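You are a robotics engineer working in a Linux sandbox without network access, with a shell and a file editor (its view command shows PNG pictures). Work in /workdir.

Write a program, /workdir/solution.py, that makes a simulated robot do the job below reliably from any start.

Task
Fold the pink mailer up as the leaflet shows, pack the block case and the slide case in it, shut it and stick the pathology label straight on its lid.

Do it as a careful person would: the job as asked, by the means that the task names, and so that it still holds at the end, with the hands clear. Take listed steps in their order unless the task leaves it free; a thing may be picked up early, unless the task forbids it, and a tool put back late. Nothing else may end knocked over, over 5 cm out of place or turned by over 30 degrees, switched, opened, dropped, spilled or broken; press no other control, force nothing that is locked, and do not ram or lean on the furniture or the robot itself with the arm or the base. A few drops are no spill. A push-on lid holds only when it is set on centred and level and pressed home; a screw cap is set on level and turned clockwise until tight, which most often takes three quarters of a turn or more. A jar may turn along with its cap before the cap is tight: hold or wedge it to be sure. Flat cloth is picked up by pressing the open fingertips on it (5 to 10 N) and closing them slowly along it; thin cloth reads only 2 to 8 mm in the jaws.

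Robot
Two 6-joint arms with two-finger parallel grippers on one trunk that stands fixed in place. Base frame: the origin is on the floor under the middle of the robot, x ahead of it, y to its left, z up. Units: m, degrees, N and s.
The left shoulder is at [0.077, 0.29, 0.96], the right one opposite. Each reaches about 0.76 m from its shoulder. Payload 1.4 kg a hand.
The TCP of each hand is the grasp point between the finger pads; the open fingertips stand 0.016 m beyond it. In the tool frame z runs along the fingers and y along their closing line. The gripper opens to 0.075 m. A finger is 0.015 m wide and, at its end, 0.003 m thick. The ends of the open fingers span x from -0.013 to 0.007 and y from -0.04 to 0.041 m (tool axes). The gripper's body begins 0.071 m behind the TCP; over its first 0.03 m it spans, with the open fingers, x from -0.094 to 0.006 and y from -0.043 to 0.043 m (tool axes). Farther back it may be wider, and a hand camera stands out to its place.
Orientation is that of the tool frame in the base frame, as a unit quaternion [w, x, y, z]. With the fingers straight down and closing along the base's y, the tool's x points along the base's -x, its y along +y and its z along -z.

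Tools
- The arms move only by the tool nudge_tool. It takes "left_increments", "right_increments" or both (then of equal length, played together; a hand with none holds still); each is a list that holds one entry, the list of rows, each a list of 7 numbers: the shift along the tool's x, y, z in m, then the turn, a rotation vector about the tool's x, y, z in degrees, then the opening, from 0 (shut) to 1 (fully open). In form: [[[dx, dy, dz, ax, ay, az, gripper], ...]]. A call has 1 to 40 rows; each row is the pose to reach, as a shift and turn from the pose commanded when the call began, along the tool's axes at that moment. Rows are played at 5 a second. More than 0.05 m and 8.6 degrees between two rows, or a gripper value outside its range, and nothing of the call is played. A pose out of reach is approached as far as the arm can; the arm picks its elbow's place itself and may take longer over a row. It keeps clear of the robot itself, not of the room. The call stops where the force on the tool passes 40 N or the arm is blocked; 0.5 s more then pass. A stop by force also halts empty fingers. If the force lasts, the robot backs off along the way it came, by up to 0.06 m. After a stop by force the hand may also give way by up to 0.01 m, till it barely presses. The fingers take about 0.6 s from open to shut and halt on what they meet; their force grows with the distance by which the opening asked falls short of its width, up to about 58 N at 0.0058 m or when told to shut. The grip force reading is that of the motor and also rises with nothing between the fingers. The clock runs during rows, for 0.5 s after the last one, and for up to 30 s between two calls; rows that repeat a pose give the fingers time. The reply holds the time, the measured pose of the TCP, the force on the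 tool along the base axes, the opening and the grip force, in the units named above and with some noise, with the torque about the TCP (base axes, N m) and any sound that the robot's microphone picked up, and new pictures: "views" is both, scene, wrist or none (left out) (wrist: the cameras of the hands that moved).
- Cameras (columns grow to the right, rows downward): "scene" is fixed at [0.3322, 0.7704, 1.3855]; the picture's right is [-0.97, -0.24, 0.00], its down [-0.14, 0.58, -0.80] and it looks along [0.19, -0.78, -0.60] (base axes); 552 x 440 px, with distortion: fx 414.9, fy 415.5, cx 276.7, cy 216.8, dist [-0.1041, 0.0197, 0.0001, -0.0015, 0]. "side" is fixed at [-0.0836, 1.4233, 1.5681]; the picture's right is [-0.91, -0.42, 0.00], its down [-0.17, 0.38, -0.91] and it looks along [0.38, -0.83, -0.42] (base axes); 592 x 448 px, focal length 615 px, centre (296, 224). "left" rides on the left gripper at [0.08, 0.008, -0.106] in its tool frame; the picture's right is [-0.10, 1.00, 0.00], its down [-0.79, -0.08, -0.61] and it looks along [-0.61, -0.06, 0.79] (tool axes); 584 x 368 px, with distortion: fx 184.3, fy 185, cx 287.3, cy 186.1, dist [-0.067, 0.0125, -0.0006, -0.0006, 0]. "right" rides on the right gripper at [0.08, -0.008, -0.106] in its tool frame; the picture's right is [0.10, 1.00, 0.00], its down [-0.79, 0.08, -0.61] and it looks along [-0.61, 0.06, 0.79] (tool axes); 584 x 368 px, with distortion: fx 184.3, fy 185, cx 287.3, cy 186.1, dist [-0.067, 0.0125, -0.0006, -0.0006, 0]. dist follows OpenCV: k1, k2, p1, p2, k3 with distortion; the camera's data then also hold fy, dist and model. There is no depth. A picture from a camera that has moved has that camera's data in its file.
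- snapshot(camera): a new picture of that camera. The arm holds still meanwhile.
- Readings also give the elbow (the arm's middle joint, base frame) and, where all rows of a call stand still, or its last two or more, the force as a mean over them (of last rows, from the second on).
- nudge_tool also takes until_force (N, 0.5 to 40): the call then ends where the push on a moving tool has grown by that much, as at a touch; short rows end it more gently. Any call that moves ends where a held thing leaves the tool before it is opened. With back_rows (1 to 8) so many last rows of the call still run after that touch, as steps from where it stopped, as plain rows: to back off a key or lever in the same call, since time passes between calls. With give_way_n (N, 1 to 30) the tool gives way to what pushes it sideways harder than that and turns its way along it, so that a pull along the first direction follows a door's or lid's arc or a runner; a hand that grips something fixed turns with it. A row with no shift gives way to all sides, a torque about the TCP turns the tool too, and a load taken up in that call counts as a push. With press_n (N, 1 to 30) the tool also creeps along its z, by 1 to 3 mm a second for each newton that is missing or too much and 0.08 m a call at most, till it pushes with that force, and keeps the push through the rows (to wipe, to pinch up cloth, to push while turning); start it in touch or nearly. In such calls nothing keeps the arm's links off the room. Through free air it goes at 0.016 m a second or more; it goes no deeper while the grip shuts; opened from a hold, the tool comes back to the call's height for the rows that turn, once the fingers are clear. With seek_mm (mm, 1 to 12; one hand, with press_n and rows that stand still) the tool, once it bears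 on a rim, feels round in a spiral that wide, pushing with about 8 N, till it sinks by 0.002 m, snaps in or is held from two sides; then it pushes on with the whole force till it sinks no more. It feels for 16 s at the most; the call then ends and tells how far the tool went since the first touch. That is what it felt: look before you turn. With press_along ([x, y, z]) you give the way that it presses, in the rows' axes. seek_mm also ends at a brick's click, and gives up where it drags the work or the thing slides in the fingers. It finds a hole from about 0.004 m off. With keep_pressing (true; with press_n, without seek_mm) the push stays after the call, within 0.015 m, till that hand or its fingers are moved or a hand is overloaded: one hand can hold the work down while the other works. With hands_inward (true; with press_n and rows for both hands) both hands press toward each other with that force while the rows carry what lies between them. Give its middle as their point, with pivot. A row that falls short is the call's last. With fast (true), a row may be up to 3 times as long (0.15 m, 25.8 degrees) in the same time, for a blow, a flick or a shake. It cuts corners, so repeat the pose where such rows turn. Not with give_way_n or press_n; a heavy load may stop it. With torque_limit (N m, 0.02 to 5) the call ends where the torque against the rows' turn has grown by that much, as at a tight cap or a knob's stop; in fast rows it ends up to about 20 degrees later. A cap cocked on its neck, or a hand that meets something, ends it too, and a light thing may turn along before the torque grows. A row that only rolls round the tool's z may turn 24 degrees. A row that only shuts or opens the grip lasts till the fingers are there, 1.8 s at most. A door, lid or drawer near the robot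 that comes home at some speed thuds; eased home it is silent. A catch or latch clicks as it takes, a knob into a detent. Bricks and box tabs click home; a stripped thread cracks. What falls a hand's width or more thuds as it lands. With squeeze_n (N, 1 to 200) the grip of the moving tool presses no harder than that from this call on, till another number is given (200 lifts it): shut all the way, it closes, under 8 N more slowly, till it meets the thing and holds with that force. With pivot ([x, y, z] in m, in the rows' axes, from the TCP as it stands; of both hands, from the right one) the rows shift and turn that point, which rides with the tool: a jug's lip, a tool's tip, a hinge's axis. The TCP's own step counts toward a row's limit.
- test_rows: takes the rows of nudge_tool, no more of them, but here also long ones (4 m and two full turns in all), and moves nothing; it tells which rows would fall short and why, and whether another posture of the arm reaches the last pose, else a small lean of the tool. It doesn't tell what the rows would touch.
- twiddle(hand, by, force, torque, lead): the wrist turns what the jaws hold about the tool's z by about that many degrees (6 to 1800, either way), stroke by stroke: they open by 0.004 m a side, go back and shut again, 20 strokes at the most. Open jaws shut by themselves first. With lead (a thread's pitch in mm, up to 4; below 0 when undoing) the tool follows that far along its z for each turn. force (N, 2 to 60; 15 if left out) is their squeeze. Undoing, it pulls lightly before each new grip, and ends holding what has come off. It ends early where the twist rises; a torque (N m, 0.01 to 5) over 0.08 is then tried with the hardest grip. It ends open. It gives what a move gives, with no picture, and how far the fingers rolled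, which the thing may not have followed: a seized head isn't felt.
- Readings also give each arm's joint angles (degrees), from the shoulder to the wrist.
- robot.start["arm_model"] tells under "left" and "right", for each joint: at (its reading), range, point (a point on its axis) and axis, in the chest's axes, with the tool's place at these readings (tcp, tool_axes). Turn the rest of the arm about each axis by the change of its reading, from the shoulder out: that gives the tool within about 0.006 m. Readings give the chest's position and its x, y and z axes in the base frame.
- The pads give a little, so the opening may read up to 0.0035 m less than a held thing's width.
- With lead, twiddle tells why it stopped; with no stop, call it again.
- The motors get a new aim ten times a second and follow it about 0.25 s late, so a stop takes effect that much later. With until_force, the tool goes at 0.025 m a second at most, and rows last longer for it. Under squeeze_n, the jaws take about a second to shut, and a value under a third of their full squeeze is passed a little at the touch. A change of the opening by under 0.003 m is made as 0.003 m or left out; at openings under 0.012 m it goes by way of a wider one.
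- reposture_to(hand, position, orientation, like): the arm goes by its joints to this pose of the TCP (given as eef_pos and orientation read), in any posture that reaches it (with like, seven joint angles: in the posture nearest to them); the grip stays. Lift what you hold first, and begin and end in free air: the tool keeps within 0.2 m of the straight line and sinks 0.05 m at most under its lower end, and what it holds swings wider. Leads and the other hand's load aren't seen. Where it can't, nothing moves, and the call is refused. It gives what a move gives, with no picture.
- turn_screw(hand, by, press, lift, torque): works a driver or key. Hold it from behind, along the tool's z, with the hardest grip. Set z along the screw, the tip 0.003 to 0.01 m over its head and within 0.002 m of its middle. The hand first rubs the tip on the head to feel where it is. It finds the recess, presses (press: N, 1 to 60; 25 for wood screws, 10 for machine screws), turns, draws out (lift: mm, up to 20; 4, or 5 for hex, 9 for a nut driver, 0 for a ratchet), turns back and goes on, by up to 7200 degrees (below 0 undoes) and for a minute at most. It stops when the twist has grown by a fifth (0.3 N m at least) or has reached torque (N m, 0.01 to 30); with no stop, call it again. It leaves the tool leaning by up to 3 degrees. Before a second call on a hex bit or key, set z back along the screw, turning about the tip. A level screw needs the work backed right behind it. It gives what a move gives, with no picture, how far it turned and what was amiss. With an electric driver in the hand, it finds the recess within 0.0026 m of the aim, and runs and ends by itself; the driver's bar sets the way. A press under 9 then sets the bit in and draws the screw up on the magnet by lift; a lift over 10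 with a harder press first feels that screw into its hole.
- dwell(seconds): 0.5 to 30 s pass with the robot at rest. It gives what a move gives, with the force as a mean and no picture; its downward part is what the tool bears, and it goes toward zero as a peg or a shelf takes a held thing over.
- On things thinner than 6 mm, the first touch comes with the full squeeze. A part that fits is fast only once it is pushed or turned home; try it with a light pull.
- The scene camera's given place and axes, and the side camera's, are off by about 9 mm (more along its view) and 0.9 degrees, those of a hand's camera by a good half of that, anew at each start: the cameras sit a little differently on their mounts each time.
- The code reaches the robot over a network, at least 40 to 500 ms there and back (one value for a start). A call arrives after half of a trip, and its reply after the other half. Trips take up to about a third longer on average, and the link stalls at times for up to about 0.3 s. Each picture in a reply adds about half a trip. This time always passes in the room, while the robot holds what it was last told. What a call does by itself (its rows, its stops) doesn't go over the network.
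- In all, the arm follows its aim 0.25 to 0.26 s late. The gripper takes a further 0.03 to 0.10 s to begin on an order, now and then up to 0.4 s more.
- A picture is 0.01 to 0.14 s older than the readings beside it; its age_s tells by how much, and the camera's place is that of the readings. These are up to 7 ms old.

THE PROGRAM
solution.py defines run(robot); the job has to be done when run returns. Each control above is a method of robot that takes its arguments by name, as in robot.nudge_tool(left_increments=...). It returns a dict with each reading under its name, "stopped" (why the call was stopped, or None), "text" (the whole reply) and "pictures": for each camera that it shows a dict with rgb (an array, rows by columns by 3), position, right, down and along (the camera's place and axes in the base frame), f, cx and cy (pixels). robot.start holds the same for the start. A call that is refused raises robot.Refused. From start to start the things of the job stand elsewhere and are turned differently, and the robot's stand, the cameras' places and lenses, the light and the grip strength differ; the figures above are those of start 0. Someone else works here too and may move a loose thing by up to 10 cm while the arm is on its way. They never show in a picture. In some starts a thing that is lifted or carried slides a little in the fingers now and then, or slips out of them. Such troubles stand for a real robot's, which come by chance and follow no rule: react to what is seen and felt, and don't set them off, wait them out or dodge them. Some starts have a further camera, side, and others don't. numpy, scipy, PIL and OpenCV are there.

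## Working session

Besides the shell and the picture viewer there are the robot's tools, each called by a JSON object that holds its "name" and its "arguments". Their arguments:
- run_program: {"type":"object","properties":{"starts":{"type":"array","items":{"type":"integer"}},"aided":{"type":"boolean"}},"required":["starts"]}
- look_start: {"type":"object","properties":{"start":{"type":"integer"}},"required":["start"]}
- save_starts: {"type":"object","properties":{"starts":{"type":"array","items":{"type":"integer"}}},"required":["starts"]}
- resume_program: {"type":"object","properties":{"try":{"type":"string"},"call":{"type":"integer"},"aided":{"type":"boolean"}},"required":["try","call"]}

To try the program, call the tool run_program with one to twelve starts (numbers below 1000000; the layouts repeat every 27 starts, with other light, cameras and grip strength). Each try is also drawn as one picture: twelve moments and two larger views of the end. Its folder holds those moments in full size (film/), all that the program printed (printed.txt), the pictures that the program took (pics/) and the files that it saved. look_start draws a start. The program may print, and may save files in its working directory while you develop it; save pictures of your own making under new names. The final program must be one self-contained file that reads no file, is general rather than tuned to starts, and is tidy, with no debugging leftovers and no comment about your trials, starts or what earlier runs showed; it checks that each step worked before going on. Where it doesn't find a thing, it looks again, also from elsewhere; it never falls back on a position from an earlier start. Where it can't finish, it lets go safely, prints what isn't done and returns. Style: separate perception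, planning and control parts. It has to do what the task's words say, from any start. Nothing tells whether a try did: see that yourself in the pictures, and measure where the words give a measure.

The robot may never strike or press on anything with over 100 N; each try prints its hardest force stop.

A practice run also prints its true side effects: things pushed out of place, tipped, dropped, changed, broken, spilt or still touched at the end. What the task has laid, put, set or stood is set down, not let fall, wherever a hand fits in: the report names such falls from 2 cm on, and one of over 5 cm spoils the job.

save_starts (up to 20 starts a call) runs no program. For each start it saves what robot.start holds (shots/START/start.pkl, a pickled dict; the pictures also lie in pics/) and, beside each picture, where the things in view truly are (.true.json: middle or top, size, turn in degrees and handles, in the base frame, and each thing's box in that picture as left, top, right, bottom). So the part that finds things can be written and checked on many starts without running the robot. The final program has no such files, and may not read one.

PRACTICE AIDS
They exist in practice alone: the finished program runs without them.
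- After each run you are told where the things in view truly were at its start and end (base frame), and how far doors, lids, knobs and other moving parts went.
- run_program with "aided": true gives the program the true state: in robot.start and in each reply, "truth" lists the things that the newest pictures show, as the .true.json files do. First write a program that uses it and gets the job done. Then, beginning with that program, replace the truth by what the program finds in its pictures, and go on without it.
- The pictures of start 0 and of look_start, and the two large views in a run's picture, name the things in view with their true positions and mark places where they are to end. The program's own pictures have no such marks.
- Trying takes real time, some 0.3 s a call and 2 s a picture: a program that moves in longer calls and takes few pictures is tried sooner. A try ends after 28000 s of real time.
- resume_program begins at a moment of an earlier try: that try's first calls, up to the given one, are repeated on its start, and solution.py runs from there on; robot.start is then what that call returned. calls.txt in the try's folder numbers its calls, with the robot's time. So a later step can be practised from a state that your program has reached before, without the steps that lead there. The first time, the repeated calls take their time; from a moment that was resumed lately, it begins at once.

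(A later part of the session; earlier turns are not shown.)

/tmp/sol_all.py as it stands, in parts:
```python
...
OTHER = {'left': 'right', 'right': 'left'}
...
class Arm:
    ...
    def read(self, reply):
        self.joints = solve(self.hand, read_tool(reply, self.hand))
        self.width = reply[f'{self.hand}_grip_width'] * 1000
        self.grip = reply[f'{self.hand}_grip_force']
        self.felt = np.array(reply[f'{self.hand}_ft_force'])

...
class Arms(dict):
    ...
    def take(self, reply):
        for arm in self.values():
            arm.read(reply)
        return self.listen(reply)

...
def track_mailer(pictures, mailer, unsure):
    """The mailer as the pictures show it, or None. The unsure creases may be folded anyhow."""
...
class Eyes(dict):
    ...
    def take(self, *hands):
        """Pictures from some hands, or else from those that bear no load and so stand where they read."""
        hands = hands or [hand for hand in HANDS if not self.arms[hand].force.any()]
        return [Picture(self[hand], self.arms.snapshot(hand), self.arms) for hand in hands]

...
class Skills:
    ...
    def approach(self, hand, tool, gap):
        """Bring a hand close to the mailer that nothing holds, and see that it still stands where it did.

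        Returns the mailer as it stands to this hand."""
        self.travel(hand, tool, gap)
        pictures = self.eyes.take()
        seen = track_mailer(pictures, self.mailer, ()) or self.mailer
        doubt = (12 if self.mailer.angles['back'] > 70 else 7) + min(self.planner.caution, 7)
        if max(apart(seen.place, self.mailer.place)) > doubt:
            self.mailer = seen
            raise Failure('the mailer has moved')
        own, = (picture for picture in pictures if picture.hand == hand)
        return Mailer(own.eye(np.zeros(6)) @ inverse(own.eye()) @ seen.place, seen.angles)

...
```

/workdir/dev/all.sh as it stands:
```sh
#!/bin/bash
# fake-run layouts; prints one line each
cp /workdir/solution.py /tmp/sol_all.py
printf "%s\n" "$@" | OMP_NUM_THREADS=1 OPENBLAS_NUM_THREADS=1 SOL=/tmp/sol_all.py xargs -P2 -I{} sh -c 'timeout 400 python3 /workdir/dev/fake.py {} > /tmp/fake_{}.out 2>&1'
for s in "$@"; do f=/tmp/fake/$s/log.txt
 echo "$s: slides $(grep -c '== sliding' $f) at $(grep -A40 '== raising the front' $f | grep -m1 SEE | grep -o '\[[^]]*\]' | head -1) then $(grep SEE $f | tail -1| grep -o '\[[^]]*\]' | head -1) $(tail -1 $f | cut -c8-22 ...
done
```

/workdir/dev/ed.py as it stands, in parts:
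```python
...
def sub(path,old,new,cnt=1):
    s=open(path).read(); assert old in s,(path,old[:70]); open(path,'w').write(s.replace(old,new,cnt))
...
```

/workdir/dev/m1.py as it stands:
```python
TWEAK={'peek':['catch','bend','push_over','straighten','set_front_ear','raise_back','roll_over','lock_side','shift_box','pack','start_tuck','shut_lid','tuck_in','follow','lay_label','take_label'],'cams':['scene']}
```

```bash
cd /workdir && cat /tmp/fake_3.out; cat dev/fake.py; cat src/h.py
```

```text
File "solution.py", line 1645, in hold_floor
    return self.hold_down(hand, [(x * SIDES[hand], 24) for x in (25, 50)], force, works, enough=enough)
           ~~~~~~~~~~~~~~^^^^^^^^^^^^^^^^^^^^^^^^^^^^^^^^^^^^^^^^^^^^^^^^^^^^^^^^^^^^^^^^^^^^^^^^^^^^^^
  File "solution.py", line 1640, in hold_down
    self.approach(hand, shifted(holder.tool, 18 * Z), 0.0)
    ~~~~~~~~~~~~~^^^^^^^^^^^^^^^^^^^^^^^^^^^^^^^^^^^^^^^^^
  File "solution.py", line 1624, in approach
    own, = (picture for picture in pictures if picture.hand == hand)
    ^^^^
ValueError: not enough values to unpack (expected 1, got 0)

# kinematic stand-in for the robot: runs solution.py offline (perception replaced by expectation).  fake.py START  -> /tmp/fake/START/log.txt
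import sys,pickle,json,os,numpy as np,cv2
from scipy.spatial.transform import Rotation as R_
N=int(sys.argv[1]); os.makedirs(f'/tmp/fake/{N}',exist_ok=True); os.chdir(f'/tmp/fake/{N}')
G={'__name__':'sol'}; src=open(os.environ.get('SOL','/workdir/solution.py')).read(); i=src.index('# ---------------- development harness'); exec(compile(src[:i],'solution.py','exec'),G)
globals().update({k:v for k,v in G.items() if k[0]!='_' and k!='run'})
T={t['name']:t for c in ('side','scene','left','right') if os.path.exists(f'/workdir/shots/{N}/pics/000_{c}.true.json') for t in json.load(open(f'/workdir/shots/{N}/pics/000_{c}.true.json'))['things']}
tp=lambda t,z:flat_pose(t['centre'][0]*1e3,t['centre'][1]*1e3,t['yaw'],z)
L=tp(T['pathology label'],823); TH={'label':L,'block case':L@pose(turn(Z,0),(0,-100.6,-75)),'slide case':L@pose(turn(Z,0),(0,-172.6,-75))}
for n in CASES:
    if n in T: TH[n]=tp(T[n],748)
EDGE=json.load(open('/workdir/dev/edges.json'))[str(N)]
def _table(s,pics):
    s.slant,s.near=0,EDGE; loc=apply(inverse(L),np.dstack([GRID,0*GRID[...,0]]))
    free=np.uint8(~((abs(loc[...,0])<82)&(abs(loc[...,1]+51)<162))&(GRID[...,0]<EDGE+450)&(GRID[...,0]>=170))
    s.distances=CELL*(distance_transform_edt(free)-distance_transform_edt(1-free))
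Table.__init__=_table
def _cal(E,p,b): E.series.append((0,p)); return Mailer(tp(T['pink mailer'],740)) if len(E.series)==1 else b
Eyes.calibrate=_cal; Eyes.take=lambda s,*h:[type("P",(),{"jitter":np.zeros(6)})]*len(h)
def _find(p,n,z):
    if abs(z-3-G['JOB'].mailer.place[2,3])<1: return G['JOB'].mailer.place@pose(turn(Z,-90),(*PLACES[n],3))
    return TH[n]
G.update(find_mailer=lambda p,m,*a:m,track_mailer=lambda p,m,u:m,find_thing=_find,fit_thing=lambda p,n,pl,*a:Sighting(pl,1-('take_label' in G['caller']())),lies_in=lambda *a:True)
exec(compile('\n'*src[:i].count('\n')+src[i:],'solution.py','exec'),G)
class Fake:
    class Refused(Exception): pass
    def __init__(s,n):
        s.start=pickle.load(open(f'/workdir/shots/{n}/start.pkl','rb')); s.start.pop('truth',0); s.r={k:v for k,v in s.start.items() if k!='pictures'}
        s.cmd={h:read_tool(s.start,h) for h in HANDS}; s.r['text']=''; s.r['stopped']=None; s.case=0
    def nudge_tool(s,**k):
        n=max(len(v[0]) for a,v in k.items() if 'incre' in a); worst=1e9
        for i in range(n):
            worst=min(worst,arms_apart({h:s.cmd[h]@from_twist(np.array(k[h+'_increments'][0][i][:6])*[1e3,1e3,1e3,1,1,1]) if h+'_increments' in k else s.cmd[h] for h in s.cmd}))
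        if worst<5: G['log']('   !! arms apart %.0f'%worst)
        if 'squeeze_n' in k: s.case=0 if k['squeeze_n']>100 else .031 if 'block case' in G['JOB'].done else .045
        for h in s.cmd:
            if h+'_increments' in k:
                rows=np.array(k[h+'_increments'][0]); assert len(rows)<=40
                s.cmd[h]=s.cmd[h]@from_twist(rows[-1,:6]*[1e3,1e3,1e3,1,1,1]); arm=G['JOB'].arms[h]
                M=forward(h,solve(h,arm.goal)-arm.offsets); x,y,z,w=R_.from_matrix(M[:3,:3]).as_quat()
                s.r[h+'_eef_pos']=M[:3,3]/1e3; s.r[h+'_orientation']=[w,x,y,z]; s.r[h+'_grip_width']=max(rows[-1,6]*.075,.002,s.case*(h=='right'))
        s.r['time']+=len(rows)*.2+.7; s.r['text']='chest click'*('lock_side' in G['caller']() or 'lock_side' in ''.join(f.name for f in G['traceback'].extract_stack())); s.r['left_grip_force']=s.r['right_grip_force']=15.; return dict(s.r)
    def dwell(s,seconds): s.r['time']+=seconds; return dict(s.r)
    def snapshot(s,camera): return dict(truth=list(T.values()),text='',stopped=None,pictures={camera:s.start['pictures'].get(camera)})
G['FAKE']=f=Fake(N); G['run'](f)


# ---------------- development harness ----------------
import pickle, os, sys, copy, signal, time, traceback
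def _alarm(*a): raise SystemExit('WATCHDOG')
signal.signal(signal.SIGALRM,_alarm)
np.set_printoptions(precision=1, suppress=True, linewidth=170)
TRUTH_NAME={n:'pink mailer '+{'front':'front wall','back':'back wall','tuck':'tuck flap'}.get(n,n.replace('outer','outer wall').replace('inner','inner wall').replace(' top',' wall top').replace(' wing',' lid wing')) for n in CREASES}
SHORT={n:{'front':'F','back':'B','lid':'Lid','tuck':'Tk'}.get(n,''.join(w[0] for w in n.split()).upper()) for n in CREASES}
LOG=open('log.txt','w',buffering=1); SPY=JOB=None; STOP_AT=None; TWEAK={}
def log(*a): print(*a,file=LOG)
def vec(v,f='%.1f'): return '['+' '.join(f%x for x in v)+']'
def angs(a,fresh=None): return ' '.join('%s=%.0f%s'%(SHORT[n],v,'' if fresh is None or n in fresh else '?') for n,v in a.items() if abs(v)>2.5)
Arm.told=0
class Spy:
    def __init__(s,robot):
        global SPY; SPY=s
        s.r=robot; s.start=robot.start; signal.alarm(300); s.Refused=robot.Refused; s.n=0; s.truth={}; s.angles=dict.fromkeys(CREASES,0.); s.fresh=set(); s.time=0; s.note(robot.start)
        if RESUME: s.start=dict(s.start,pictures={h:robot.snapshot(camera=h)['pictures'][h] for h in HANDS})
    def note(s,r):
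        s.time=r.get('time',s.time)
        if 'left_ft_force' in r: s.last=r
        for t in r.get('truth') or ():
            s.truth[t['name']]=t
            for n in CREASES:
                if t['name']==TRUTH_NAME[n]: s.angles[n]=t['now']; s.fresh.add(n)
    def __getattr__(s,name):
        f=getattr(s.r,name)
        def call(**k):
            if name!='snapshot': s.fresh=set()
            signal.alarm(1500); r=f(**k); s.n+=1; s.note(r); signal.alarm(300)
            if s.n>4000: raise SystemExit('TOO MANY CALLS')
            for l in r['text'].split('\n'):
                if l and (name!='snapshot' or 'heard' in l) and not l.startswith(('left_','right_','chest','time','left joints','right joints','truth')): log('   >>',s.n,l[:160])
            return r
        return call
    def place(s,name='pink mailer'):
        t=s.truth.get('pathology label' if name=='label' else name)
        return t and flat_pose(t['centre'][0]*1e3,t['centre'][1]*1e3,t['yaw'],740 if name=='pink mailer' else t['centre'][2]*1e3-t['size'][2]*500)
    def news(s):
        t=s.truth.get('pink mailer'); old=s.__dict__.setdefault('told',{}); o=[]
        if not t: return ''
        p=np.r_[np.multiply(t['centre'][:2],1e3),t['yaw']*2,t['tilt']*2]
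        if abs(p-old.get('p',1e9)).max()>2.5: old['p']=p; o.append('M(%.0f %.0f|%g t%g)'%(*p[:2],t['yaw'],t['tilt']))
        for n in CREASES:
            if n in s.fresh and abs(s.angles[n]-old.get(n,0))>2.5: old[n]=s.angles[n]; o.append('%s=%.0f'%(SHORT[n],s.angles[n]))
        return ' '.join(o)
    def text(s):
        t=s.truth.get('pink mailer')
        return t and 'M(%.0f %.0f %.0f|%g t%g) '%(*np.multiply(t['centre'],1e3)-(0,0,740),t['yaw'],t['tilt'])+angs(s.angles,s.fresh)
def wrapm(cls,name):
    def deco(g):
        if cls is None: f=globals()[name]; globals()[name]=lambda *a,**k:g(f,*a,**k)
        else: f=getattr(cls,name); setattr(cls,name,lambda *a,**k:g(f,*a,**k))
    return deco
def caller():
    return '<'.join([f.name for f in traceback.extract_stack()[::-1] if f.name[0] not in '<_' and f.name not in('caller','move','attempt','work','run','call')][:3])
@wrapm(Arms,'move')
def _move(f,A,*a,**k):
    f(A,*a,**k); Bi=inverse(JOB.mailer.place); o=[]
    for h in HANDS:
        if h in k or A[h].force.any() and np.linalg.norm(A[h].tool[:3,3]-A[h].told)>1.5:
            A[h].told=A[h].tool[:3,3]; p=apply(Bi@A[h].tool,TIP); o.append('%s%s e%s F%s w%.1f'%(h[0].upper(),vec(p,'%.0f'),vec(p-apply(Bi@A[h].goal,TIP)),vec(Bi[:3,:3]@A[h].felt,'%.0f'),A[h].width)+(' g%.0f'%A[h].grip if A[h].grip>3 else ''))
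    who=caller()
    if any(w in who for w in TWEAK.get('peek',())) and not any(w in who for w in ('visit','park','settle')):
        for c in TWEAK.get('cams',['scene']): A.listen(SPY.snapshot(camera=c))
        o.append('|| '+SPY.news())
        if ('tuck' in who and 'start' not in who or 'shut_lid' in who) and 'let_go' not in who and 'hold' not in who:
            h=[h for h in HANDS if h in k][0]; fr=JOB.mailer.folded({n:SPY.angles[n] for n in ('lid','tuck','back')}).frames(); tips=sorted((apply(A[h].tool,(7,s*A[h].width/2,19)) for s in (1,-1)),key=lambda p:apply(Bi,p)[1])
            o.append('a%.0f t%.0f front%s rear%s'%(SPY.angles['lid'],SPY.angles['tuck'],vec(apply(inverse(fr['tuck']),tips[0])[1:]-(214,0),'%.0f'),vec(apply(inverse(fr['lid']),tips[1])[1:]-(214,0),'%.0f')))
    log('  ',SPY.n,who.rsplit('<',1)[0] if who.count('<')>1 else who,*o)
@wrapm(Planner,'rooms')
def _rooms(f,P,*a):
    r=f(P,*a)
    if min(r)<min(getattr(P,'why',[1e9])): P.why=np.round(r)
    return r
@wrapm(Planner,'choose')
def _choose(f,P,options,trial,*a,**k):
    seen=[]
    def t(*o):
        P.why=[1e9]; seen.append([o,None,False])
        for r in trial(*o): seen[-1][1]=P.why; yield r
        seen[-1][2]=True
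    try: return f(P,options,t,*a,**k)
    finally:
        pr=lambda o:[x if np.size(x)<4 else '.' for x in o if not hasattr(x,'tool')]
        if os.environ.get('WHY'):
            for o,w,_ in seen[:40]: log('        ',pr(o),w)
        done=[x for x in seen if x[2]]
        if done: log('   choose %.0f'%min(done[-1][1]),caller(),len(seen),pr(done[-1][0]),done[-1][1])
def rel(a,b): d=inverse(b)@a; return vec(d[:3,3])+'%.1f'%yaw_of(d)
def pack_pic(p): return dict(hand=p.hand,joints=p.joints,slack=JOINT_SLACK,rgb=np.uint8(np.clip(p.rgb+.5,0,255)),blocked=np.packbits(p.blocked>.5),offsets=p.camera.arm.offsets,error=p.camera.error,given=p.camera.given,focal=p.camera.focal)
def dump(kind,pictures,**k):
    if 'FAKE' in globals(): return
    os.makedirs('looks',exist_ok=True); i=len(os.listdir('looks'))
    pickle.dump(dict(kind=kind,n=SPY.n,pics=[pack_pic(p) for p in pictures],truth=SPY.truth,true_angles=SPY.angles,fresh=SPY.fresh,**k),open('looks/%03d.pkl'%i,'wb')); return i
@wrapm(None,'fit')
def _fit(f,*a,**k):
    global LAST_FIT; LAST_FIT=f(*a,**k); return LAST_FIT
LAST_FIT=Fit(0,0,0)
@wrapm(None,'track_mailer')
def _track(f,pictures,mailer,unsure):
    t=time.process_time(); m=f(pictures,mailer,unsure); i=dump('mailer',pictures,place=mailer.place,angles=mailer.angles,unsure=unsure,seen=m and (m.place,m.angles))
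    log(' SEE#%s %.2f %.0fs'%(i,LAST_FIT.support,time.process_time()-t),'NONE' if m is None else vec(place_of(m))+' moved'+rel(m.place,mailer.place)+' '+angs(m.angles))
    if SPY.truth and m:
        d={n:m.angles[n]-SPY.angles[n] for n in SPY.fresh}; log('   true',SPY.text(),'| err',rel(m.place,SPY.place()),'!!' if max(map(abs,d.values()),default=0)>7 else '',angs(d))
    return m
@wrapm(None,'find_thing')
def _thing(f,pictures,name,z):
    p=f(pictures,name,z); i=dump('thing',pictures,name=name,z=z,seen=p); t=SPY.place(name)
    log(' THING#%s'%i,name,'%.2f'%LAST_FIT.support,'NONE' if p is None else vec(p[:3,3])+'%.1f'%yaw_of(p)+(' err'+rel(p,t) if t is not None else '')); return p
@wrapm(None,'fit_thing')
def _fthing(f,pictures,name,place,*a):
    p=f(pictures,name,place,*a)
    if 'find_thing' not in caller(): log(' HELD#%s'%dump('held',pictures,name=name,place=place,seen=p.place),name,'%.2f'%p.support,rel(p.place,place))
    return p
@wrapm(None,'lies_in')
def _lies(f,picture,name,mailer):
    r=f(picture,name,mailer); log(' LIES#%s'%dump('lies',[picture],name=name,place=mailer.place),name,r); return r
@wrapm(Eyes,'calibrate')
def _cal(f,E,pictures,blank):
    m=f(E,pictures,blank); i=dump('cal',pictures,place=blank.place,seen=m and (m.place,m.angles))
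    log(' CAL#%s'%i,'%d/%d'%(len(E.series[-1][1]) if m else 0,len(pictures)),'NONE' if m is None else vec(place_of(m))+('err'+rel(m.place,SPY.place()) if SPY.truth else '')+' strain'+vec([abs(p.jitter/JOINT_SLACK).max() for p in pictures]),*[vec(E.arms[h].offsets)+vec(E[h].error) for h in HANDS]); return m
@wrapm(Failure,'__init__')
def _fail(f,e,*a): f(e,*a); log(' FAILURE',*a,caller())
def state(job):
    return dict(n=SPY.n,arms={h:job.arms[h].__dict__ for h in HANDS},mailer=(job.mailer.place,job.mailer.angles),table=job.table.__dict__,things=job.things,done=job.done,obstacles=job.planner.obstacles,
        cams={h:(job.eyes[h].error,job.eyes[h].gains,job.eyes[h].given) for h in HANDS},series=len(job.eyes.series),angles=SPY.angles,truth=SPY.truth)
@wrapm(Job,'attempt')
def _attempt(f,job,action,creases):
    name=next(job.steps())[0]
    if STOP_AT and any(w in name for w in STOP_AT) or job.tries[name]>TWEAK.get('tries',99): pickle.dump(state(job),open('ck_%d.pkl'%SPY.n,'wb')); log('== stop at call',SPY.n); raise SystemExit
    log('==',name,'| call',SPY.n,'%.0fs'%SPY.time); pickle.dump(state(job),open('ck_%d.pkl'%SPY.n,'wb'))
    f(job,action,creases)
@wrapm(Job,'__init__')
def _init(f,job,robot):
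    global JOB; f(job,robot); JOB=job
def restore(job,path):
    d=pickle.load(open('/workdir/runs/'+path+'.pkl','rb')); SPY.n=TWEAK.get('n',d['n']); SPY.angles=d['angles']; SPY.truth=d['truth']
    job.mailer=Mailer(*d['mailer']); job.table=Table.__new__(Table); job.table.__dict__=d['table']; job.things=d['things']; job.done=d['done']; job.planner.obstacles=d['obstacles']; job.eyes.series=[None]*d['series']; job.survey=lambda:None
    for h in HANDS:
        job.arms[h].__dict__.update(d['arms'][h]); job.arms[h].__dict__.update(TWEAK.get(h,{})); job.eyes[h].error,job.eyes[h].gains,job.eyes[h].given=d['cams'][h]
        if 'FAKE' in globals(): FAKE.cmd[h]=job.arms[h].command; FAKE.nudge_tool(**{h+'_increments':[[[0]*6+[job.arms[h].gap/75]]]})
RESUME=None; _run=run
def run(robot):
    if RESUME: wrapm(Job,'__init__')(lambda f,job,r:(f(job,r),restore(job,RESUME))[0])
    try: _run(Spy(robot))
    except SystemExit as e: log('EXIT',e)
    except Exception: log(traceback.format_exc()); print(traceback.format_exc()[-600:])
    log('== end call',SPY.n,'%.0fs'%SPY.time,SPY.text())
```

```bash
cd /workdir && grep -n "def take" -A14 src/d_see.py; grep -n "def eye" -A10 src/d_see.py; sed -i 's|Eyes.take=lambda s,\*h:\[type("P",(),{"jitter":np.zeros(6)})\]\*len(h)|Eyes.take=lambda s,*h:[type("P",(),{"jitter":np.zeros(6),"hand":x,"eye":staticmethod(lambda j=None:np.eye(4))}) for x in (h or HANDS)]|' dev/fake.py; (time dev/all.sh 3 16 19 26) 2>&1 | tail -20
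```

```text
456:    def take_up(self, place, half_size):
457-        """Count a rectangle as taken."""
458-        beyond = abs((GRID - place[:2, 3]) @ place[:2, :2]) - half_size
459-        self.distances = np.minimum(self.distances, np.linalg.norm(beyond.clip(0), axis=2) + beyond.max(2).clip(None, 0))
460-
461-    def inside(self, points):
462-        return points[..., 0] - self.near - self.slant * points[..., 1]
463-
464-    def clearance(self, points):
465-        cells = np.clip(((points[..., :2] - GRID[0, 0]) / CELL).astype(int), 0, np.subtract(GRID.shape[:2], 1))
466-        return self.distances[cells[..., 0], cells[..., 1]]
467-
468-
469-class Eyes(dict):
470-    """Both cameras, and what is learnt about the arms from their pictures."""
--
477:    def take(self, *hands):
478-        """Pictures from some hands, or else from those that bear no load and so stand where they read."""
479-        hands = hands or [hand for hand in HANDS if not self.arms[hand].force.any()]
480-        return [Picture(self[hand], self.arms.snapshot(hand), self.arms) for hand in hands]
481-
482-    def note_touch(self, hand):
483-        """The shut fingers now press lightly on the flat blank."""
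484-        self.touches.append((hand, self.arms[hand].joints))
485-
486-    def calibrate(self, pictures, blank):
487-        """Learn the joints' offsets and the cameras' seats from one more series of pictures of the
488-        resting blank. Returns the blank, or None if the pictures contradict each other."""
489-        sightings, places = [], []
490-        for picture in pictures:
491-            seen, result = fit_mailer([picture], find_mailer([picture], blank, 56, 12), {},
193:    def eye(self, jitter=None, offsets=None, error=None):
194-        """The camera's true pose, as far as it is known."""
195-        camera = self.camera
196-        joints = self.joints + (self.jitter if jitter is None else jitter)
197-        joints = joints + (camera.arm.offsets if offsets is None else offsets)
198-        return forward(self.hand, joints) @ camera.given @ from_twist(camera.error if error is None else error)
199-
200-    def sample(self, image, pixels, border=0):
201-        flat = np.reshape(pixels, (len(pixels), -1, 2)).astype(np.float32)
202-        values = cv2.remap(image, flat, None, cv2.INTER_LINEAR, borderValue=border)
203-        return values.reshape(*pixels.shape[:-1], *image.shape[2:])
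3: slides 2 at [413.0 185.0 -90.0] then [410.0 55.0 -90.0] call 498 818s M   0!
16: slides 4 at [413.0 105.0 -90.0] then [410.0 20.0 -90.0] call 512 846s M   0!
19: slides 2 at [413.0 125.0 -90.0] then [410.0 20.0 -90.0] call 496 806s M   0!
26: slides 4 at [443.0 60.0 -90.0] then [445.0 20.0 -90.0] call 519 845s M   0!

real	0m37.389s
user	1m11.465s
sys	0m0.665s
```

```bash
cd /workdir && cat dev/ed.py && python3 - <<'E'
exec(open('dev/ed.py').read())
sub(F,"""        pictures = self.eyes.take()
        seen = track_mailer(pictures, self.mailer, ()) or self.mailer
""","""        own, *others = self.eyes.take(hand) if self.arms[OTHER[hand]].force.any() else self.eyes.take(hand, OTHER[hand])
        seen = track_mailer([own, *others], self.mailer, ()) or self.mailer
""")
sub(F,"""        own, = (picture for picture in pictures if picture.hand == hand)
""","")
E
./mk dev/m1.py; (time dev/all.sh 0 1 2 4 5 6 7 10) 2>&1 | tail -12
```

```text
G='/workdir/src/g_job.py'; F='/workdir/src/f_skills.py'; P='/workdir/src/e_plan.py'; C='/workdir/src/c_ctl.py'; D='/workdir/src/d_see.py'; A='/workdir/src/a_geom.py'; H='/workdir/src/h.py'
def sub(path,old,new,cnt=1):
    s=open(path).read(); assert old in s,(path,old[:70]); open(path,'w').write(s.replace(old,new,cnt))
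def between(path,a,b,new):
    s=open(path).read(); i=s.index(a); j=s.index(b,i); open(path,'w').write(s[:i]+new+s[j:])
0: slides 2 at [413.0 145.0 -90.0] then [410.0 20.0 -90.0] call 498 808s M   0!
1: slides 2 at [433.0 45.0 -90.0] then [433.0 45.0 -90.0] call 505 824s M   0!
2: slides 2 at [413.0 200.0 -90.0] then [410.0 70.0 -90.0] call 495 805s M   0!
4: slides 3 at [413.0 90.0 -90.0] then [410.0 20.0 -90.0] call 503 827s M   0!
5: slides 1 at [418.0 45.0 -90.0] then [418.0 45.0 -90.0] call 490 802s M   0!
6: slides 1 at [413.0 45.0 -90.0] then [413.0 45.0 -90.0] call 490 799s M   0!
7: slides 2 at [413.0 165.0 -90.0] then [410.0 50.0 -90.0] call 498 803s M   0!
10: slides 2 at [413.0 45.0 -90.0] then [413.0 45.0 -90.0] call 497 818s M   0!

real	1m16.912s
user	2m27.482s
sys	0m1.164s
```

```bash
cd /workdir && echo "TWEAK={'peek':['catch','push_over','roll_over','lock_side','shut_lid','tuck_in','follow'],'cams':['scene']}" > dev/m3.py && ./mk dev/m3.py && mkdir -p bak/080 && cp src/*.py bak/080/
```

```text
(no output)
```

{"name": "run_program", "arguments": {"starts": [3,16,19,26,0,1,2,4,5,6,7,10], "aided": true}}

```text
start 3: the program ran to its end; ended at 1054 s after 614 calls; force stops 0; side effects: post box flap is still touched; picture: runs/080_start3/film.png
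truly, at the start (base frame, m): pink mailer middle [0.431, 0.208, 0.741], turned -58.0 degrees; block case middle [0.554, -0.137, 0.758], turned -96.0 degrees; pink mailer inside top [0.434, 0.211, 0.743], turned -58.0 degrees; slide case middle [0.482, -0.129, 0.757], turned -96.0 degrees; pathology label middle [0.654, -0.148, 0.823], turned -96.0 degrees; pink mailer front wall middle [0.361, 0.165, 0.741], turned to 0.0 degrees (shut 90.0, open 0.0); pink mailer left front ear middle [0.308, 0.252, 0.741], turned to -0.0 degrees (shut 90.0, open 0.0); pink mailer right front ear middle [0.417, 0.078, 0.741], turned to -0.0 degrees (shut 90.0, open 0.0); pink mailer left outer wall middle [0.37, 0.306, 0.741], turned to -0.0 degrees (shut 90.0, open 0.0); pink mailer right outer wall middle [0.492, 0.111, 0.741], turned to -0.0 degrees (shut 90.0, open 0.0); pink mailer left wall top middle [0.351, 0.335, 0.741], turned to -0.0 degrees (shut 90.0, open 0.0); pink mailer right wall top middle [0.511, 0.082, 0.741], turned to -0.0 degrees (shut 90.0, open 0.0); pink mailer left inner wall middle [0.333, 0.364, 0.741], turned to -0.0 degrees (shut 90.0, open 0.0); pink mailer back wall middle [0.502, 0.253, 0.741], turned to -0.0 degrees (shut 90.0, open 0.0); pink mailer right inner wall middle [0.529, 0.053, 0.741], turned to -0.0 degrees (shut 90.0, open 0.0); pink mailer left back ear middle [0.446, 0.339, 0.741], turned to 0.0 degrees (shut 90.0, open 0.0)
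truly, at the end (base frame, m): pink mailer middle [0.34, 0.206, 0.773], turned 32.0 degrees; block case middle [0.351, 0.234, 0.773], turned -59.0 degrees; pink mailer inside top [0.338, 0.21, 0.771], turned 32.0 degrees; slide case middle [0.301, 0.197, 0.776], turned -59.0 degrees; pathology label middle [0.654, -0.148, 0.823], turned -96.0 degrees; pink mailer tuck flap middle [0.28, 0.304, 0.91], turned to 28.1 degrees (shut 90.0, open 0.0); pink mailer right lid wing middle [0.36, 0.31, 0.845], turned to 91.1 degrees (shut 90.0, open 0.0); pink mailer lid middle [0.288, 0.29, 0.836], turned to 16.4 degrees (shut 90.0, open 0.0); pink mailer right wall top middle [0.388, 0.282, 0.823], turned to 80.6 degrees (shut 90.0, open 0.0); pink mailer left lid wing middle [0.238, 0.234, 0.845], turned to 90.2 degrees (shut 90.0, open 0.0); pink mailer right inner wall middle [0.394, 0.264, 0.799], turned to 98.7 degrees (shut 90.0, open 0.0); pink mailer right outer wall middle [0.401, 0.267, 0.798], turned to 89.6 degrees (shut 90.0, open 0.0); pink mailer right back ear middle [0.387, 0.284, 0.779], turned to 89.5 degrees (shut 90.0, open 0.0); pink mailer right front ear middle [0.41, 0.245, 0.815], turned to 89.5 degrees (shut 90.0, open 0.0); pink mailer back wall middle [0.309, 0.258, 0.766], turned to 89.7 degrees (shut 90.0, open 0.0); pink mailer left wall top middle [0.251, 0.198, 0.822], turned to 83.5 degrees (shut 90.0, open 0.0)
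truly, parts that move: pink mailer front wall turns from 90 (shut) to 0 (open) degrees: 0 at the start, 0 to 146.9 on the way, 89.9 at the end; pink mailer left front ear turns from 90 (shut) to 0 (open) degrees: -0 at the start, -27.9 to 156.7 on the way, 89.5 at the end; pink mailer right front ear turns from 90 (shut) to 0 (open) degrees: -0 at the start, -27.9 to 162.1 on the way, 89.5 at the end; pink mailer left outer wall turns from 90 (shut) to 0 (open) degrees: -0 at the start, -0 to 90.4 on the way, 89.6 at the end; pink mailer right outer wall turns from 90 (shut) to 0 (open) degrees: -0 at the start, -0 to 90.5 on the way, 89.6 at the end; pink mailer left wall top turns from 90 (shut) to 0 (open) degrees: -0 at the start, -0 to 98.3 on the way, 83.5 at the end; pink mailer right wall top turns from 90 (shut) to 0 (open) degrees: -0 at the start, -0 to 87.3 on the way, 80.6 at the end; pink mailer left inner wall turns from 90 (shut) to 0 (open) degrees: -0 at the start, -0 to 98.3 on the way, 95.8 at the end
Stopped: the mailer is not to be seen. Not done: peeling the label off, laying the label on the lid, pressing the label down.

start 16: the program ran to its end; ended at 1136 s after 671 calls; force stops 0; side effects: none; picture: runs/080_start16/film.png
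truly, at the start (base frame, m): pink mailer middle [0.475, 0.225, 0.741], turned -80.0 degrees; block case middle [0.612, -0.126, 0.758], turned -99.0 degrees; pink mailer inside top [0.479, 0.225, 0.743], turned -80.0 degrees; slide case middle [0.541, -0.115, 0.757], turned -99.0 degrees; pathology label middle [0.712, -0.142, 0.823], turned -99.0 degrees; pink mailer front wall middle [0.394, 0.21, 0.741], turned to 0.0 degrees (shut 90.0, open 0.0); pink mailer left front ear middle [0.377, 0.312, 0.741], turned to -0.0 degrees (shut 90.0, open 0.0); pink mailer right front ear middle [0.412, 0.11, 0.741], turned to -0.0 degrees (shut 90.0, open 0.0); pink mailer left outer wall middle [0.455, 0.338, 0.741], turned to -0.0 degrees (shut 90.0, open 0.0); pink mailer left wall top middle [0.45, 0.372, 0.741], turned to -0.0 degrees (shut 90.0, open 0.0); pink mailer right outer wall middle [0.495, 0.111, 0.741], turned to -0.0 degrees (shut 90.0, open 0.0); pink mailer left inner wall middle [0.444, 0.406, 0.741], turned to -0.0 degrees (shut 90.0, open 0.0); pink mailer back wall middle [0.557, 0.239, 0.741], turned to -0.0 degrees (shut 90.0, open 0.0); pink mailer right wall top middle [0.501, 0.077, 0.741], turned to -0.0 degrees (shut 90.0, open 0.0); pink mailer left back ear middle [0.538, 0.34, 0.741], turned to 0.0 degrees (shut 90.0, open 0.0); pink mailer right back ear middle [0.573, 0.138, 0.741], turned to 0.0 degrees (shut 90.0, open 0.0)
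truly, at the end (base frame, m): pink mailer middle [0.433, 0.03, 0.741], turned -91.0 degrees; block case middle [0.434, 0.0, 0.753], turned -180.0 degrees; pink mailer inside top [0.437, 0.03, 0.743], turned -91.0 degrees; slide case middle [0.434, 0.057, 0.752], turned 178.0 degrees; pathology label middle [0.434, 0.008, 0.804], turned -93.0 degrees; pink mailer left wall top middle [0.435, 0.11, 0.805], turned to 82.0 degrees (shut 90.0, open 0.0); pink mailer left front ear middle [0.405, 0.111, 0.772], turned to 89.5 degrees (shut 90.0, open 0.0); pink mailer left outer wall middle [0.435, 0.114, 0.773], turned to 89.6 degrees (shut 90.0, open 0.0); pink mailer left inner wall middle [0.435, 0.107, 0.775], turned to 97.3 degrees (shut 90.0, open 0.0); pink mailer left lid wing middle [0.436, 0.099, 0.779], turned to 97.4 degrees (shut 90.0, open 0.0); pink mailer left back ear middle [0.463, 0.11, 0.771], turned to 89.5 degrees (shut 90.0, open 0.0); pink mailer right wall top middle [0.432, -0.05, 0.805], turned to 83.3 degrees (shut 90.0, open 0.0); pink mailer right front ear middle [0.403, -0.049, 0.772], turned to 89.5 degrees (shut 90.0, open 0.0); pink mailer right outer wall middle [0.432, -0.053, 0.773], turned to 89.6 degrees (shut 90.0, open 0.0); pink mailer right inner wall middle [0.432, -0.046, 0.775], turned to 96.0 degrees (shut 90.0, open 0.0); pink mailer front wall middle [0.382, 0.031, 0.773], turned to 89.2 degrees (shut 90.0, open 0.0)
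truly, parts that move: pink mailer front wall turns from 90 (shut) to 0 (open) degrees: 0 at the start, 0 to 146.5 on the way, 89.2 at the end; pink mailer left front ear turns from 90 (shut) to 0 (open) degrees: -0 at the start, -27.9 to 157.3 on the way, 89.5 at the end; pink mailer right front ear turns from 90 (shut) to 0 (open) degrees: -0 at the start, -27.9 to 162.8 on the way, 89.5 at the end; pink mailer left outer wall turns from 90 (shut) to 0 (open) degrees: -0 at the start, -0 to 90.4 on the way, 89.6 at the end; pink mailer left wall top turns from 90 (shut) to 0 (open) degrees: -0 at the start, -0 to 98 on the way, 82 at the end; pink mailer right outer wall turns from 90 (shut) to 0 (open) degrees: -0 at the start, -0 to 90.6 on the way, 89.6 at the end; pink mailer left inner wall turns from 90 (shut) to 0 (open) degrees: -0 at the start, -0 to 99 on the way, 97.3 at the end; pink mailer back wall turns from 90 (shut) to 0 (open) degrees: -0 at the start, -0 to 91.2 on the way, 91.2 at the end

start 19: the program ran to its end; ended at 928 s after 560 calls; force stops 0; side effects: none; picture: runs/080_start19/film.png
truly, at the start (base frame, m): pink mailer middle [0.388, 0.221, 0.741], turned -87.0 degrees; block case middle [0.466, -0.186, 0.758], turned -86.0 degrees; pink mailer inside top [0.392, 0.221, 0.743], turned -87.0 degrees; slide case middle [0.394, -0.191, 0.757], turned -86.0 degrees; pathology label middle [0.566, -0.179, 0.823], turned -86.0 degrees; pink mailer right front ear middle [0.312, 0.114, 0.741], turned to -0.0 degrees (shut 90.0, open 0.0); pink mailer right outer wall middle [0.394, 0.106, 0.741], turned to -0.0 degrees (shut 90.0, open 0.0); pink mailer front wall middle [0.305, 0.217, 0.741], turned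 to 0.0 degrees (shut 90.0, open 0.0); pink mailer right wall top middle [0.396, 0.071, 0.741], turned to -0.0 degrees (shut 90.0, open 0.0); pink mailer right inner wall middle [0.397, 0.037, 0.741], turned to -0.0 degrees (shut 90.0, open 0.0); pink mailer right back ear middle [0.475, 0.122, 0.741], turned to 0.0 degrees (shut 90.0, open 0.0); pink mailer back wall middle [0.471, 0.225, 0.741], turned to -0.0 degrees (shut 90.0, open 0.0); pink mailer left front ear middle [0.301, 0.319, 0.741], turned to -0.0 degrees (shut 90.0, open 0.0); pink mailer left outer wall middle [0.382, 0.336, 0.741], turned to -0.0 degrees (shut 90.0, open 0.0); pink mailer right lid wing middle [0.557, 0.134, 0.741], turned to 0.0 degrees (shut 90.0, open 0.0); pink mailer left back ear middle [0.464, 0.327, 0.741], turned to 0.0 degrees (shut 90.0, open 0.0)
truly, at the end (base frame, m): pink mailer middle [0.36, 0.031, 0.741], turned -60.0 degrees; block case middle [0.376, 0.013, 0.753], turned -149.0 degrees; pink mailer inside top [0.364, 0.033, 0.743], turned -60.0 degrees; slide case middle [0.339, 0.054, 0.752], turned -150.0 degrees; pathology label middle [0.566, -0.179, 0.823], turned -86.0 degrees; pink mailer left lid wing middle [0.334, 0.098, 0.841], turned to 93.9 degrees (shut 90.0, open 0.0); pink mailer left wall top middle [0.321, 0.101, 0.805], turned to 82.5 degrees (shut 90.0, open 0.0); pink mailer left back ear middle [0.346, 0.115, 0.771], turned to 89.5 degrees (shut 90.0, open 0.0); pink mailer left outer wall middle [0.319, 0.104, 0.773], turned to 89.6 degrees (shut 90.0, open 0.0); pink mailer left inner wall middle [0.322, 0.098, 0.775], turned to 96.8 degrees (shut 90.0, open 0.0); pink mailer left front ear middle [0.296, 0.087, 0.771], turned to 89.5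 degrees (shut 90.0, open 0.0); pink mailer lid middle [0.387, 0.047, 0.85], turned to 23.9 degrees (shut 90.0, open 0.0); pink mailer tuck flap middle [0.346, 0.023, 0.887], turned to 82.8 degrees (shut 90.0, open 0.0); pink mailer back wall middle [0.405, 0.057, 0.773], turned to 90.2 degrees (shut 90.0, open 0.0); dispatch board middle [0.516, -0.182, 0.744], turned -86.0 degrees; pink mailer right front ear middle [0.375, -0.052, 0.771], turned to 89.5 degrees (shut 90.0, open 0.0)
truly, parts that move: pink mailer right front ear turns from 90 (shut) to 0 (open) degrees: -0 at the start, -23.6 to 162.5 on the way, 89.5 at the end; pink mailer right outer wall turns from 90 (shut) to 0 (open) degrees: -0 at the start, -0 to 90.7 on the way, 89.6 at the end; pink mailer front wall turns from 90 (shut) to 0 (open) degrees: 0 at the start, 0 to 145 on the way, 90.3 at the end; pink mailer right wall top turns from 90 (shut) to 0 (open) degrees: -0 at the start, -0.1 to 90.6 on the way, 82 at the end; pink mailer right inner wall turns from 90 (shut) to 0 (open) degrees: -0 at the start, -0 to 110.7 on the way, 97.3 at the end; pink mailer right back ear turns from 90 (shut) to 0 (open) degrees: 0 at the start, 0 to 165 on the way, 89.5 at the end; pink mailer back wall turns from 90 (shut) to 0 (open) degrees: -0 at the start, -0 to 91.2 on the way, 90.2 at the end; pink mailer left front ear turns from 90 (shut) to 0 (open) degrees: -0 at the start, -25.1 to 158.4 on the way, 89.5 at the end
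Stopped: sliding the box into place did not work. Not done: sliding the box into place, shutting the lid, peeling the label off, laying the label on the lid, pressing the label down.

start 26: the program ran to its end; ended at 1204 s after 747 calls; force stops 0; side effects: none; picture: runs/080_start26/film.png
truly, at the start (base frame, m): pink mailer middle [0.478, 0.182, 0.741], turned -104.0 degrees; block case middle [0.624, -0.191, 0.758], turned -100.0 degrees; pink mailer inside top [0.482, 0.181, 0.743], turned -104.0 degrees; slide case middle [0.553, -0.179, 0.757], turned -100.0 degrees; pathology label middle [0.723, -0.209, 0.823], turned -100.0 degrees; pink mailer front wall middle [0.398, 0.202, 0.741], turned to 0.0 degrees (shut 90.0, open 0.0); pink mailer right front ear middle [0.374, 0.102, 0.741], turned to -0.0 degrees (shut 90.0, open 0.0); pink mailer left front ear middle [0.423, 0.301, 0.741], turned to -0.0 degrees (shut 90.0, open 0.0); pink mailer right outer wall middle [0.45, 0.071, 0.741], turned to -0.0 degrees (shut 90.0, open 0.0); pink mailer right wall top middle [0.442, 0.037, 0.741], turned to -0.0 degrees (shut 90.0, open 0.0); pink mailer left outer wall middle [0.506, 0.294, 0.741], turned to -0.0 degrees (shut 90.0, open 0.0); pink mailer right inner wall middle [0.434, 0.004, 0.741], turned to -0.0 degrees (shut 90.0, open 0.0); pink mailer back wall middle [0.559, 0.162, 0.741], turned to -0.0 degrees (shut 90.0, open 0.0); pink mailer left wall top middle [0.514, 0.328, 0.741], turned to -0.0 degrees (shut 90.0, open 0.0); pink mailer right back ear middle [0.533, 0.063, 0.741], turned to 0.0 degrees (shut 90.0, open 0.0); pink mailer left inner wall middle [0.522, 0.361, 0.741], turned to -0.0 degrees (shut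 90.0, open 0.0)
truly, at the end (base frame, m): pink mailer middle [0.396, 0.046, 0.741], turned -77.0 degrees; block case middle [0.407, 0.022, 0.753], turned -167.0 degrees; pink mailer inside top [0.4, 0.047, 0.743], turned -77.0 degrees; slide case middle [0.389, 0.076, 0.752], turned -168.0 degrees; pathology label middle [0.723, -0.209, 0.823], turned -100.0 degrees; pink mailer left lid wing middle [0.386, 0.115, 0.835], turned to 95.5 degrees (shut 90.0, open 0.0); pink mailer left wall top middle [0.379, 0.124, 0.804], turned to 92.3 degrees (shut 90.0, open 0.0); pink mailer left outer wall middle [0.378, 0.127, 0.773], turned to 89.6 degrees (shut 90.0, open 0.0); pink mailer left front ear middle [0.351, 0.118, 0.772], turned to 89.5 degrees (shut 90.0, open 0.0); pink mailer left inner wall middle [0.38, 0.12, 0.774], turned to 87.1 degrees (shut 90.0, open 0.0); pink mailer left back ear middle [0.407, 0.13, 0.771], turned to 89.5 degrees (shut 90.0, open 0.0); pink mailer tuck flap middle [0.37, 0.04, 0.879], turned to 79.8 degrees (shut 90.0, open 0.0); pink mailer lid middle [0.421, 0.051, 0.847], turned to 30.9 degrees (shut 90.0, open 0.0); pink mailer front wall middle [0.346, 0.035, 0.773], turned to 89.9 degrees (shut 90.0, open 0.0); pink mailer back wall middle [0.446, 0.057, 0.773], turned to 90.5 degrees (shut 90.0, open 0.0); pink mailer right front ear middle [0.386, -0.039, 0.772], turned to 89.5 degrees (shut 90.0, open 0.0)
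truly, parts that move: pink mailer front wall turns from 90 (shut) to 0 (open) degrees: 0 at the start, 0 to 146.1 on the way, 89.9 at the end; pink mailer right front ear turns from 90 (shut) to 0 (open) degrees: -0 at the start, -26.8 to 161.1 on the way, 89.5 at the end; pink mailer left front ear turns from 90 (shut) to 0 (open) degrees: -0 at the start, -27.4 to 157.6 on the way, 89.5 at the end; pink mailer right outer wall turns from 90 (shut) to 0 (open) degrees: -0 at the start, -0.5 to 90.5 on the way, 89.6 at the end; pink mailer right wall top turns from 90 (shut) to 0 (open) degrees: -0 at the start, -0.1 to 98 on the way, 92.8 at the end; pink mailer left outer wall turns from 90 (shut) to 0 (open) degrees: -0 at the start, -0 to 90.4 on the way, 89.6 at the end; pink mailer right inner wall turns from 90 (shut) to 0 (open) degrees: -0 at the start, -1.6 to 104.2 on the way, 86.6 at the end; pink mailer back wall turns from 90 (shut) to 0 (open) degrees: -0 at the start, -0.3 to 91.2 on the way, 90.5 at the end
Stopped: sliding the box into place did not work. Not done: sliding the box into place, shutting the lid, peeling the label off, laying the label on the lid, pressing the label down.

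start 0: the program ran to its end; ended at 1112 s after 609 calls; force stops 1, the hardest at 40 N; side effects: none; picture: runs/080_start0/film.png
truly, at the start (base frame, m): pink mailer middle [0.431, 0.192, 0.741], turned -110.0 degrees; block case middle [0.547, -0.183, 0.758], turned -102.0 degrees; pink mailer inside top [0.434, 0.191, 0.743], turned -110.0 degrees; slide case middle [0.477, -0.168, 0.757], turned -102.0 degrees; pathology label middle [0.646, -0.204, 0.823], turned -102.0 degrees; pink mailer right front ear middle [0.318, 0.125, 0.741], turned to -0.0 degrees (shut 90.0, open 0.0); pink mailer front wall middle [0.353, 0.221, 0.741], turned to 0.0 degrees (shut 90.0, open 0.0); pink mailer right outer wall middle [0.39, 0.085, 0.741], turned to -0.0 degrees (shut 90.0, open 0.0); pink mailer right wall top middle [0.378, 0.052, 0.741], turned to -0.0 degrees (shut 90.0, open 0.0); pink mailer right inner wall middle [0.366, 0.02, 0.741], turned to -0.0 degrees (shut 90.0, open 0.0); pink mailer right back ear middle [0.471, 0.068, 0.741], turned to 0.0 degrees (shut 90.0, open 0.0); pink mailer left front ear middle [0.39, 0.317, 0.741], turned to -0.0 degrees (shut 90.0, open 0.0); pink mailer back wall middle [0.509, 0.163, 0.741], turned to -0.0 degrees (shut 90.0, open 0.0); pink mailer left outer wall middle [0.471, 0.3, 0.741], turned to -0.0 degrees (shut 90.0, open 0.0); pink mailer right lid wing middle [0.551, 0.046, 0.741], turned to 0.0 degrees (shut 90.0, open 0.0); pink mailer left wall top middle [0.483, 0.333, 0.741], turned to -0.0 degrees (shut 90.0, open 0.0)
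truly, at the end (base frame, m): pink mailer middle [0.437, 0.036, 0.741], turned -91.0 degrees; block case middle [0.438, 0.008, 0.753], turned -178.0 degrees; pink mailer inside top [0.441, 0.036, 0.743], turned -91.0 degrees; slide case middle [0.438, 0.062, 0.752], turned 179.0 degrees; pathology label middle [0.437, 0.018, 0.804], turned -91.0 degrees; pink mailer left wall top middle [0.438, 0.117, 0.805], turned to 81.8 degrees (shut 90.0, open 0.0); pink mailer left front ear middle [0.408, 0.117, 0.772], turned to 89.5 degrees (shut 90.0, open 0.0); pink mailer left outer wall middle [0.438, 0.12, 0.773], turned to 89.6 degrees (shut 90.0, open 0.0); pink mailer left inner wall middle [0.438, 0.113, 0.775], turned to 97.5 degrees (shut 90.0, open 0.0); pink mailer left lid wing middle [0.439, 0.107, 0.779], turned to 93.5 degrees (shut 90.0, open 0.0); pink mailer left back ear middle [0.466, 0.116, 0.771], turned to 89.5 degrees (shut 90.0, open 0.0); pink mailer right wall top middle [0.436, -0.044, 0.805], turned to 85.0 degrees (shut 90.0, open 0.0); pink mailer front wall middle [0.385, 0.037, 0.773], turned to 89.2 degrees (shut 90.0, open 0.0); pink mailer right front ear middle [0.407, -0.043, 0.772], turned to 89.4 degrees (shut 90.0, open 0.0); pink mailer tuck flap middle [0.388, 0.037, 0.772], turned to 88.1 degrees (shut 90.0, open 0.0); pink mailer lid middle [0.437, 0.036, 0.802], turned to 91.5 degrees (shut 90.0, open 0.0)
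truly, parts that move: pink mailer right front ear turns from 90 (shut) to 0 (open) degrees: -0 at the start, -26.5 to 161.3 on the way, 89.4 at the end; pink mailer front wall turns from 90 (shut) to 0 (open) degrees: 0 at the start, 0 to 146 on the way, 89.2 at the end; pink mailer right outer wall turns from 90 (shut) to 0 (open) degrees: -0 at the start, -0 to 90.7 on the way, 89.6 at the end; pink mailer right wall top turns from 90 (shut) to 0 (open) degrees: -0 at the start, -0.3 to 90.6 on the way, 85 at the end; pink mailer right inner wall turns from 90 (shut) to 0 (open) degrees: -0 at the start, -0.1 to 107.8 on the way, 94.3 at the end; pink mailer right back ear turns from 90 (shut) to 0 (open) degrees: 0 at the start, 0 to 171.5 on the way, 89.5 at the end; pink mailer left front ear turns from 90 (shut) to 0 (open) degrees: -0 at the start, -27.1 to 158.6 on the way, 89.5 at the end; pink mailer back wall turns from 90 (shut) to 0 (open) degrees: -0 at the start, -0 to 91.2 on the way, 91.2 at the end

start 1: the program ran to its end; ended at 783 s after 428 calls; force stops 0; side effects: none; picture: runs/080_start1/film.png
truly, at the start (base frame, m): pink mailer middle [0.478, 0.057, 0.741], turned -112.0 degrees; block case middle [0.638, -0.224, 0.758], turned -95.0 degrees; pink mailer inside top [0.482, 0.055, 0.743], turned -112.0 degrees; slide case middle [0.566, -0.217, 0.757], turned -95.0 degrees; pathology label middle [0.738, -0.233, 0.823], turned -95.0 degrees; pink mailer right front ear middle [0.364, -0.007, 0.741], turned to -0.0 degrees (shut 90.0, open 0.0); pink mailer front wall middle [0.402, 0.088, 0.741], turned to 0.0 degrees (shut 90.0, open 0.0); pink mailer right inner wall middle [0.409, -0.113, 0.741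], turned to -0.0 degrees (shut 90.0, open 0.0); pink mailer right wall top middle [0.422, -0.082, 0.741], turned to -0.0 degrees (shut 90.0, open 0.0); pink mailer left front ear middle [0.442, 0.182, 0.741], turned to -0.0 degrees (shut 90.0, open 0.0); pink mailer right outer wall middle [0.435, -0.05, 0.741], turned to -0.0 degrees (shut 90.0, open 0.0); pink mailer right back ear middle [0.515, -0.069, 0.741], turned to 0.0 degrees (shut 90.0, open 0.0); pink mailer left outer wall middle [0.522, 0.163, 0.741], turned to -0.0 degrees (shut 90.0, open 0.0); pink mailer back wall middle [0.555, 0.025, 0.741], turned to -0.0 degrees (shut 90.0, open 0.0); pink mailer left wall top middle [0.535, 0.195, 0.741], turned to -0.0 degrees (shut 90.0, open 0.0); pink mailer right lid wing middle [0.594, -0.094, 0.741], turned to 0.0 degrees (shut 90.0, open 0.0)
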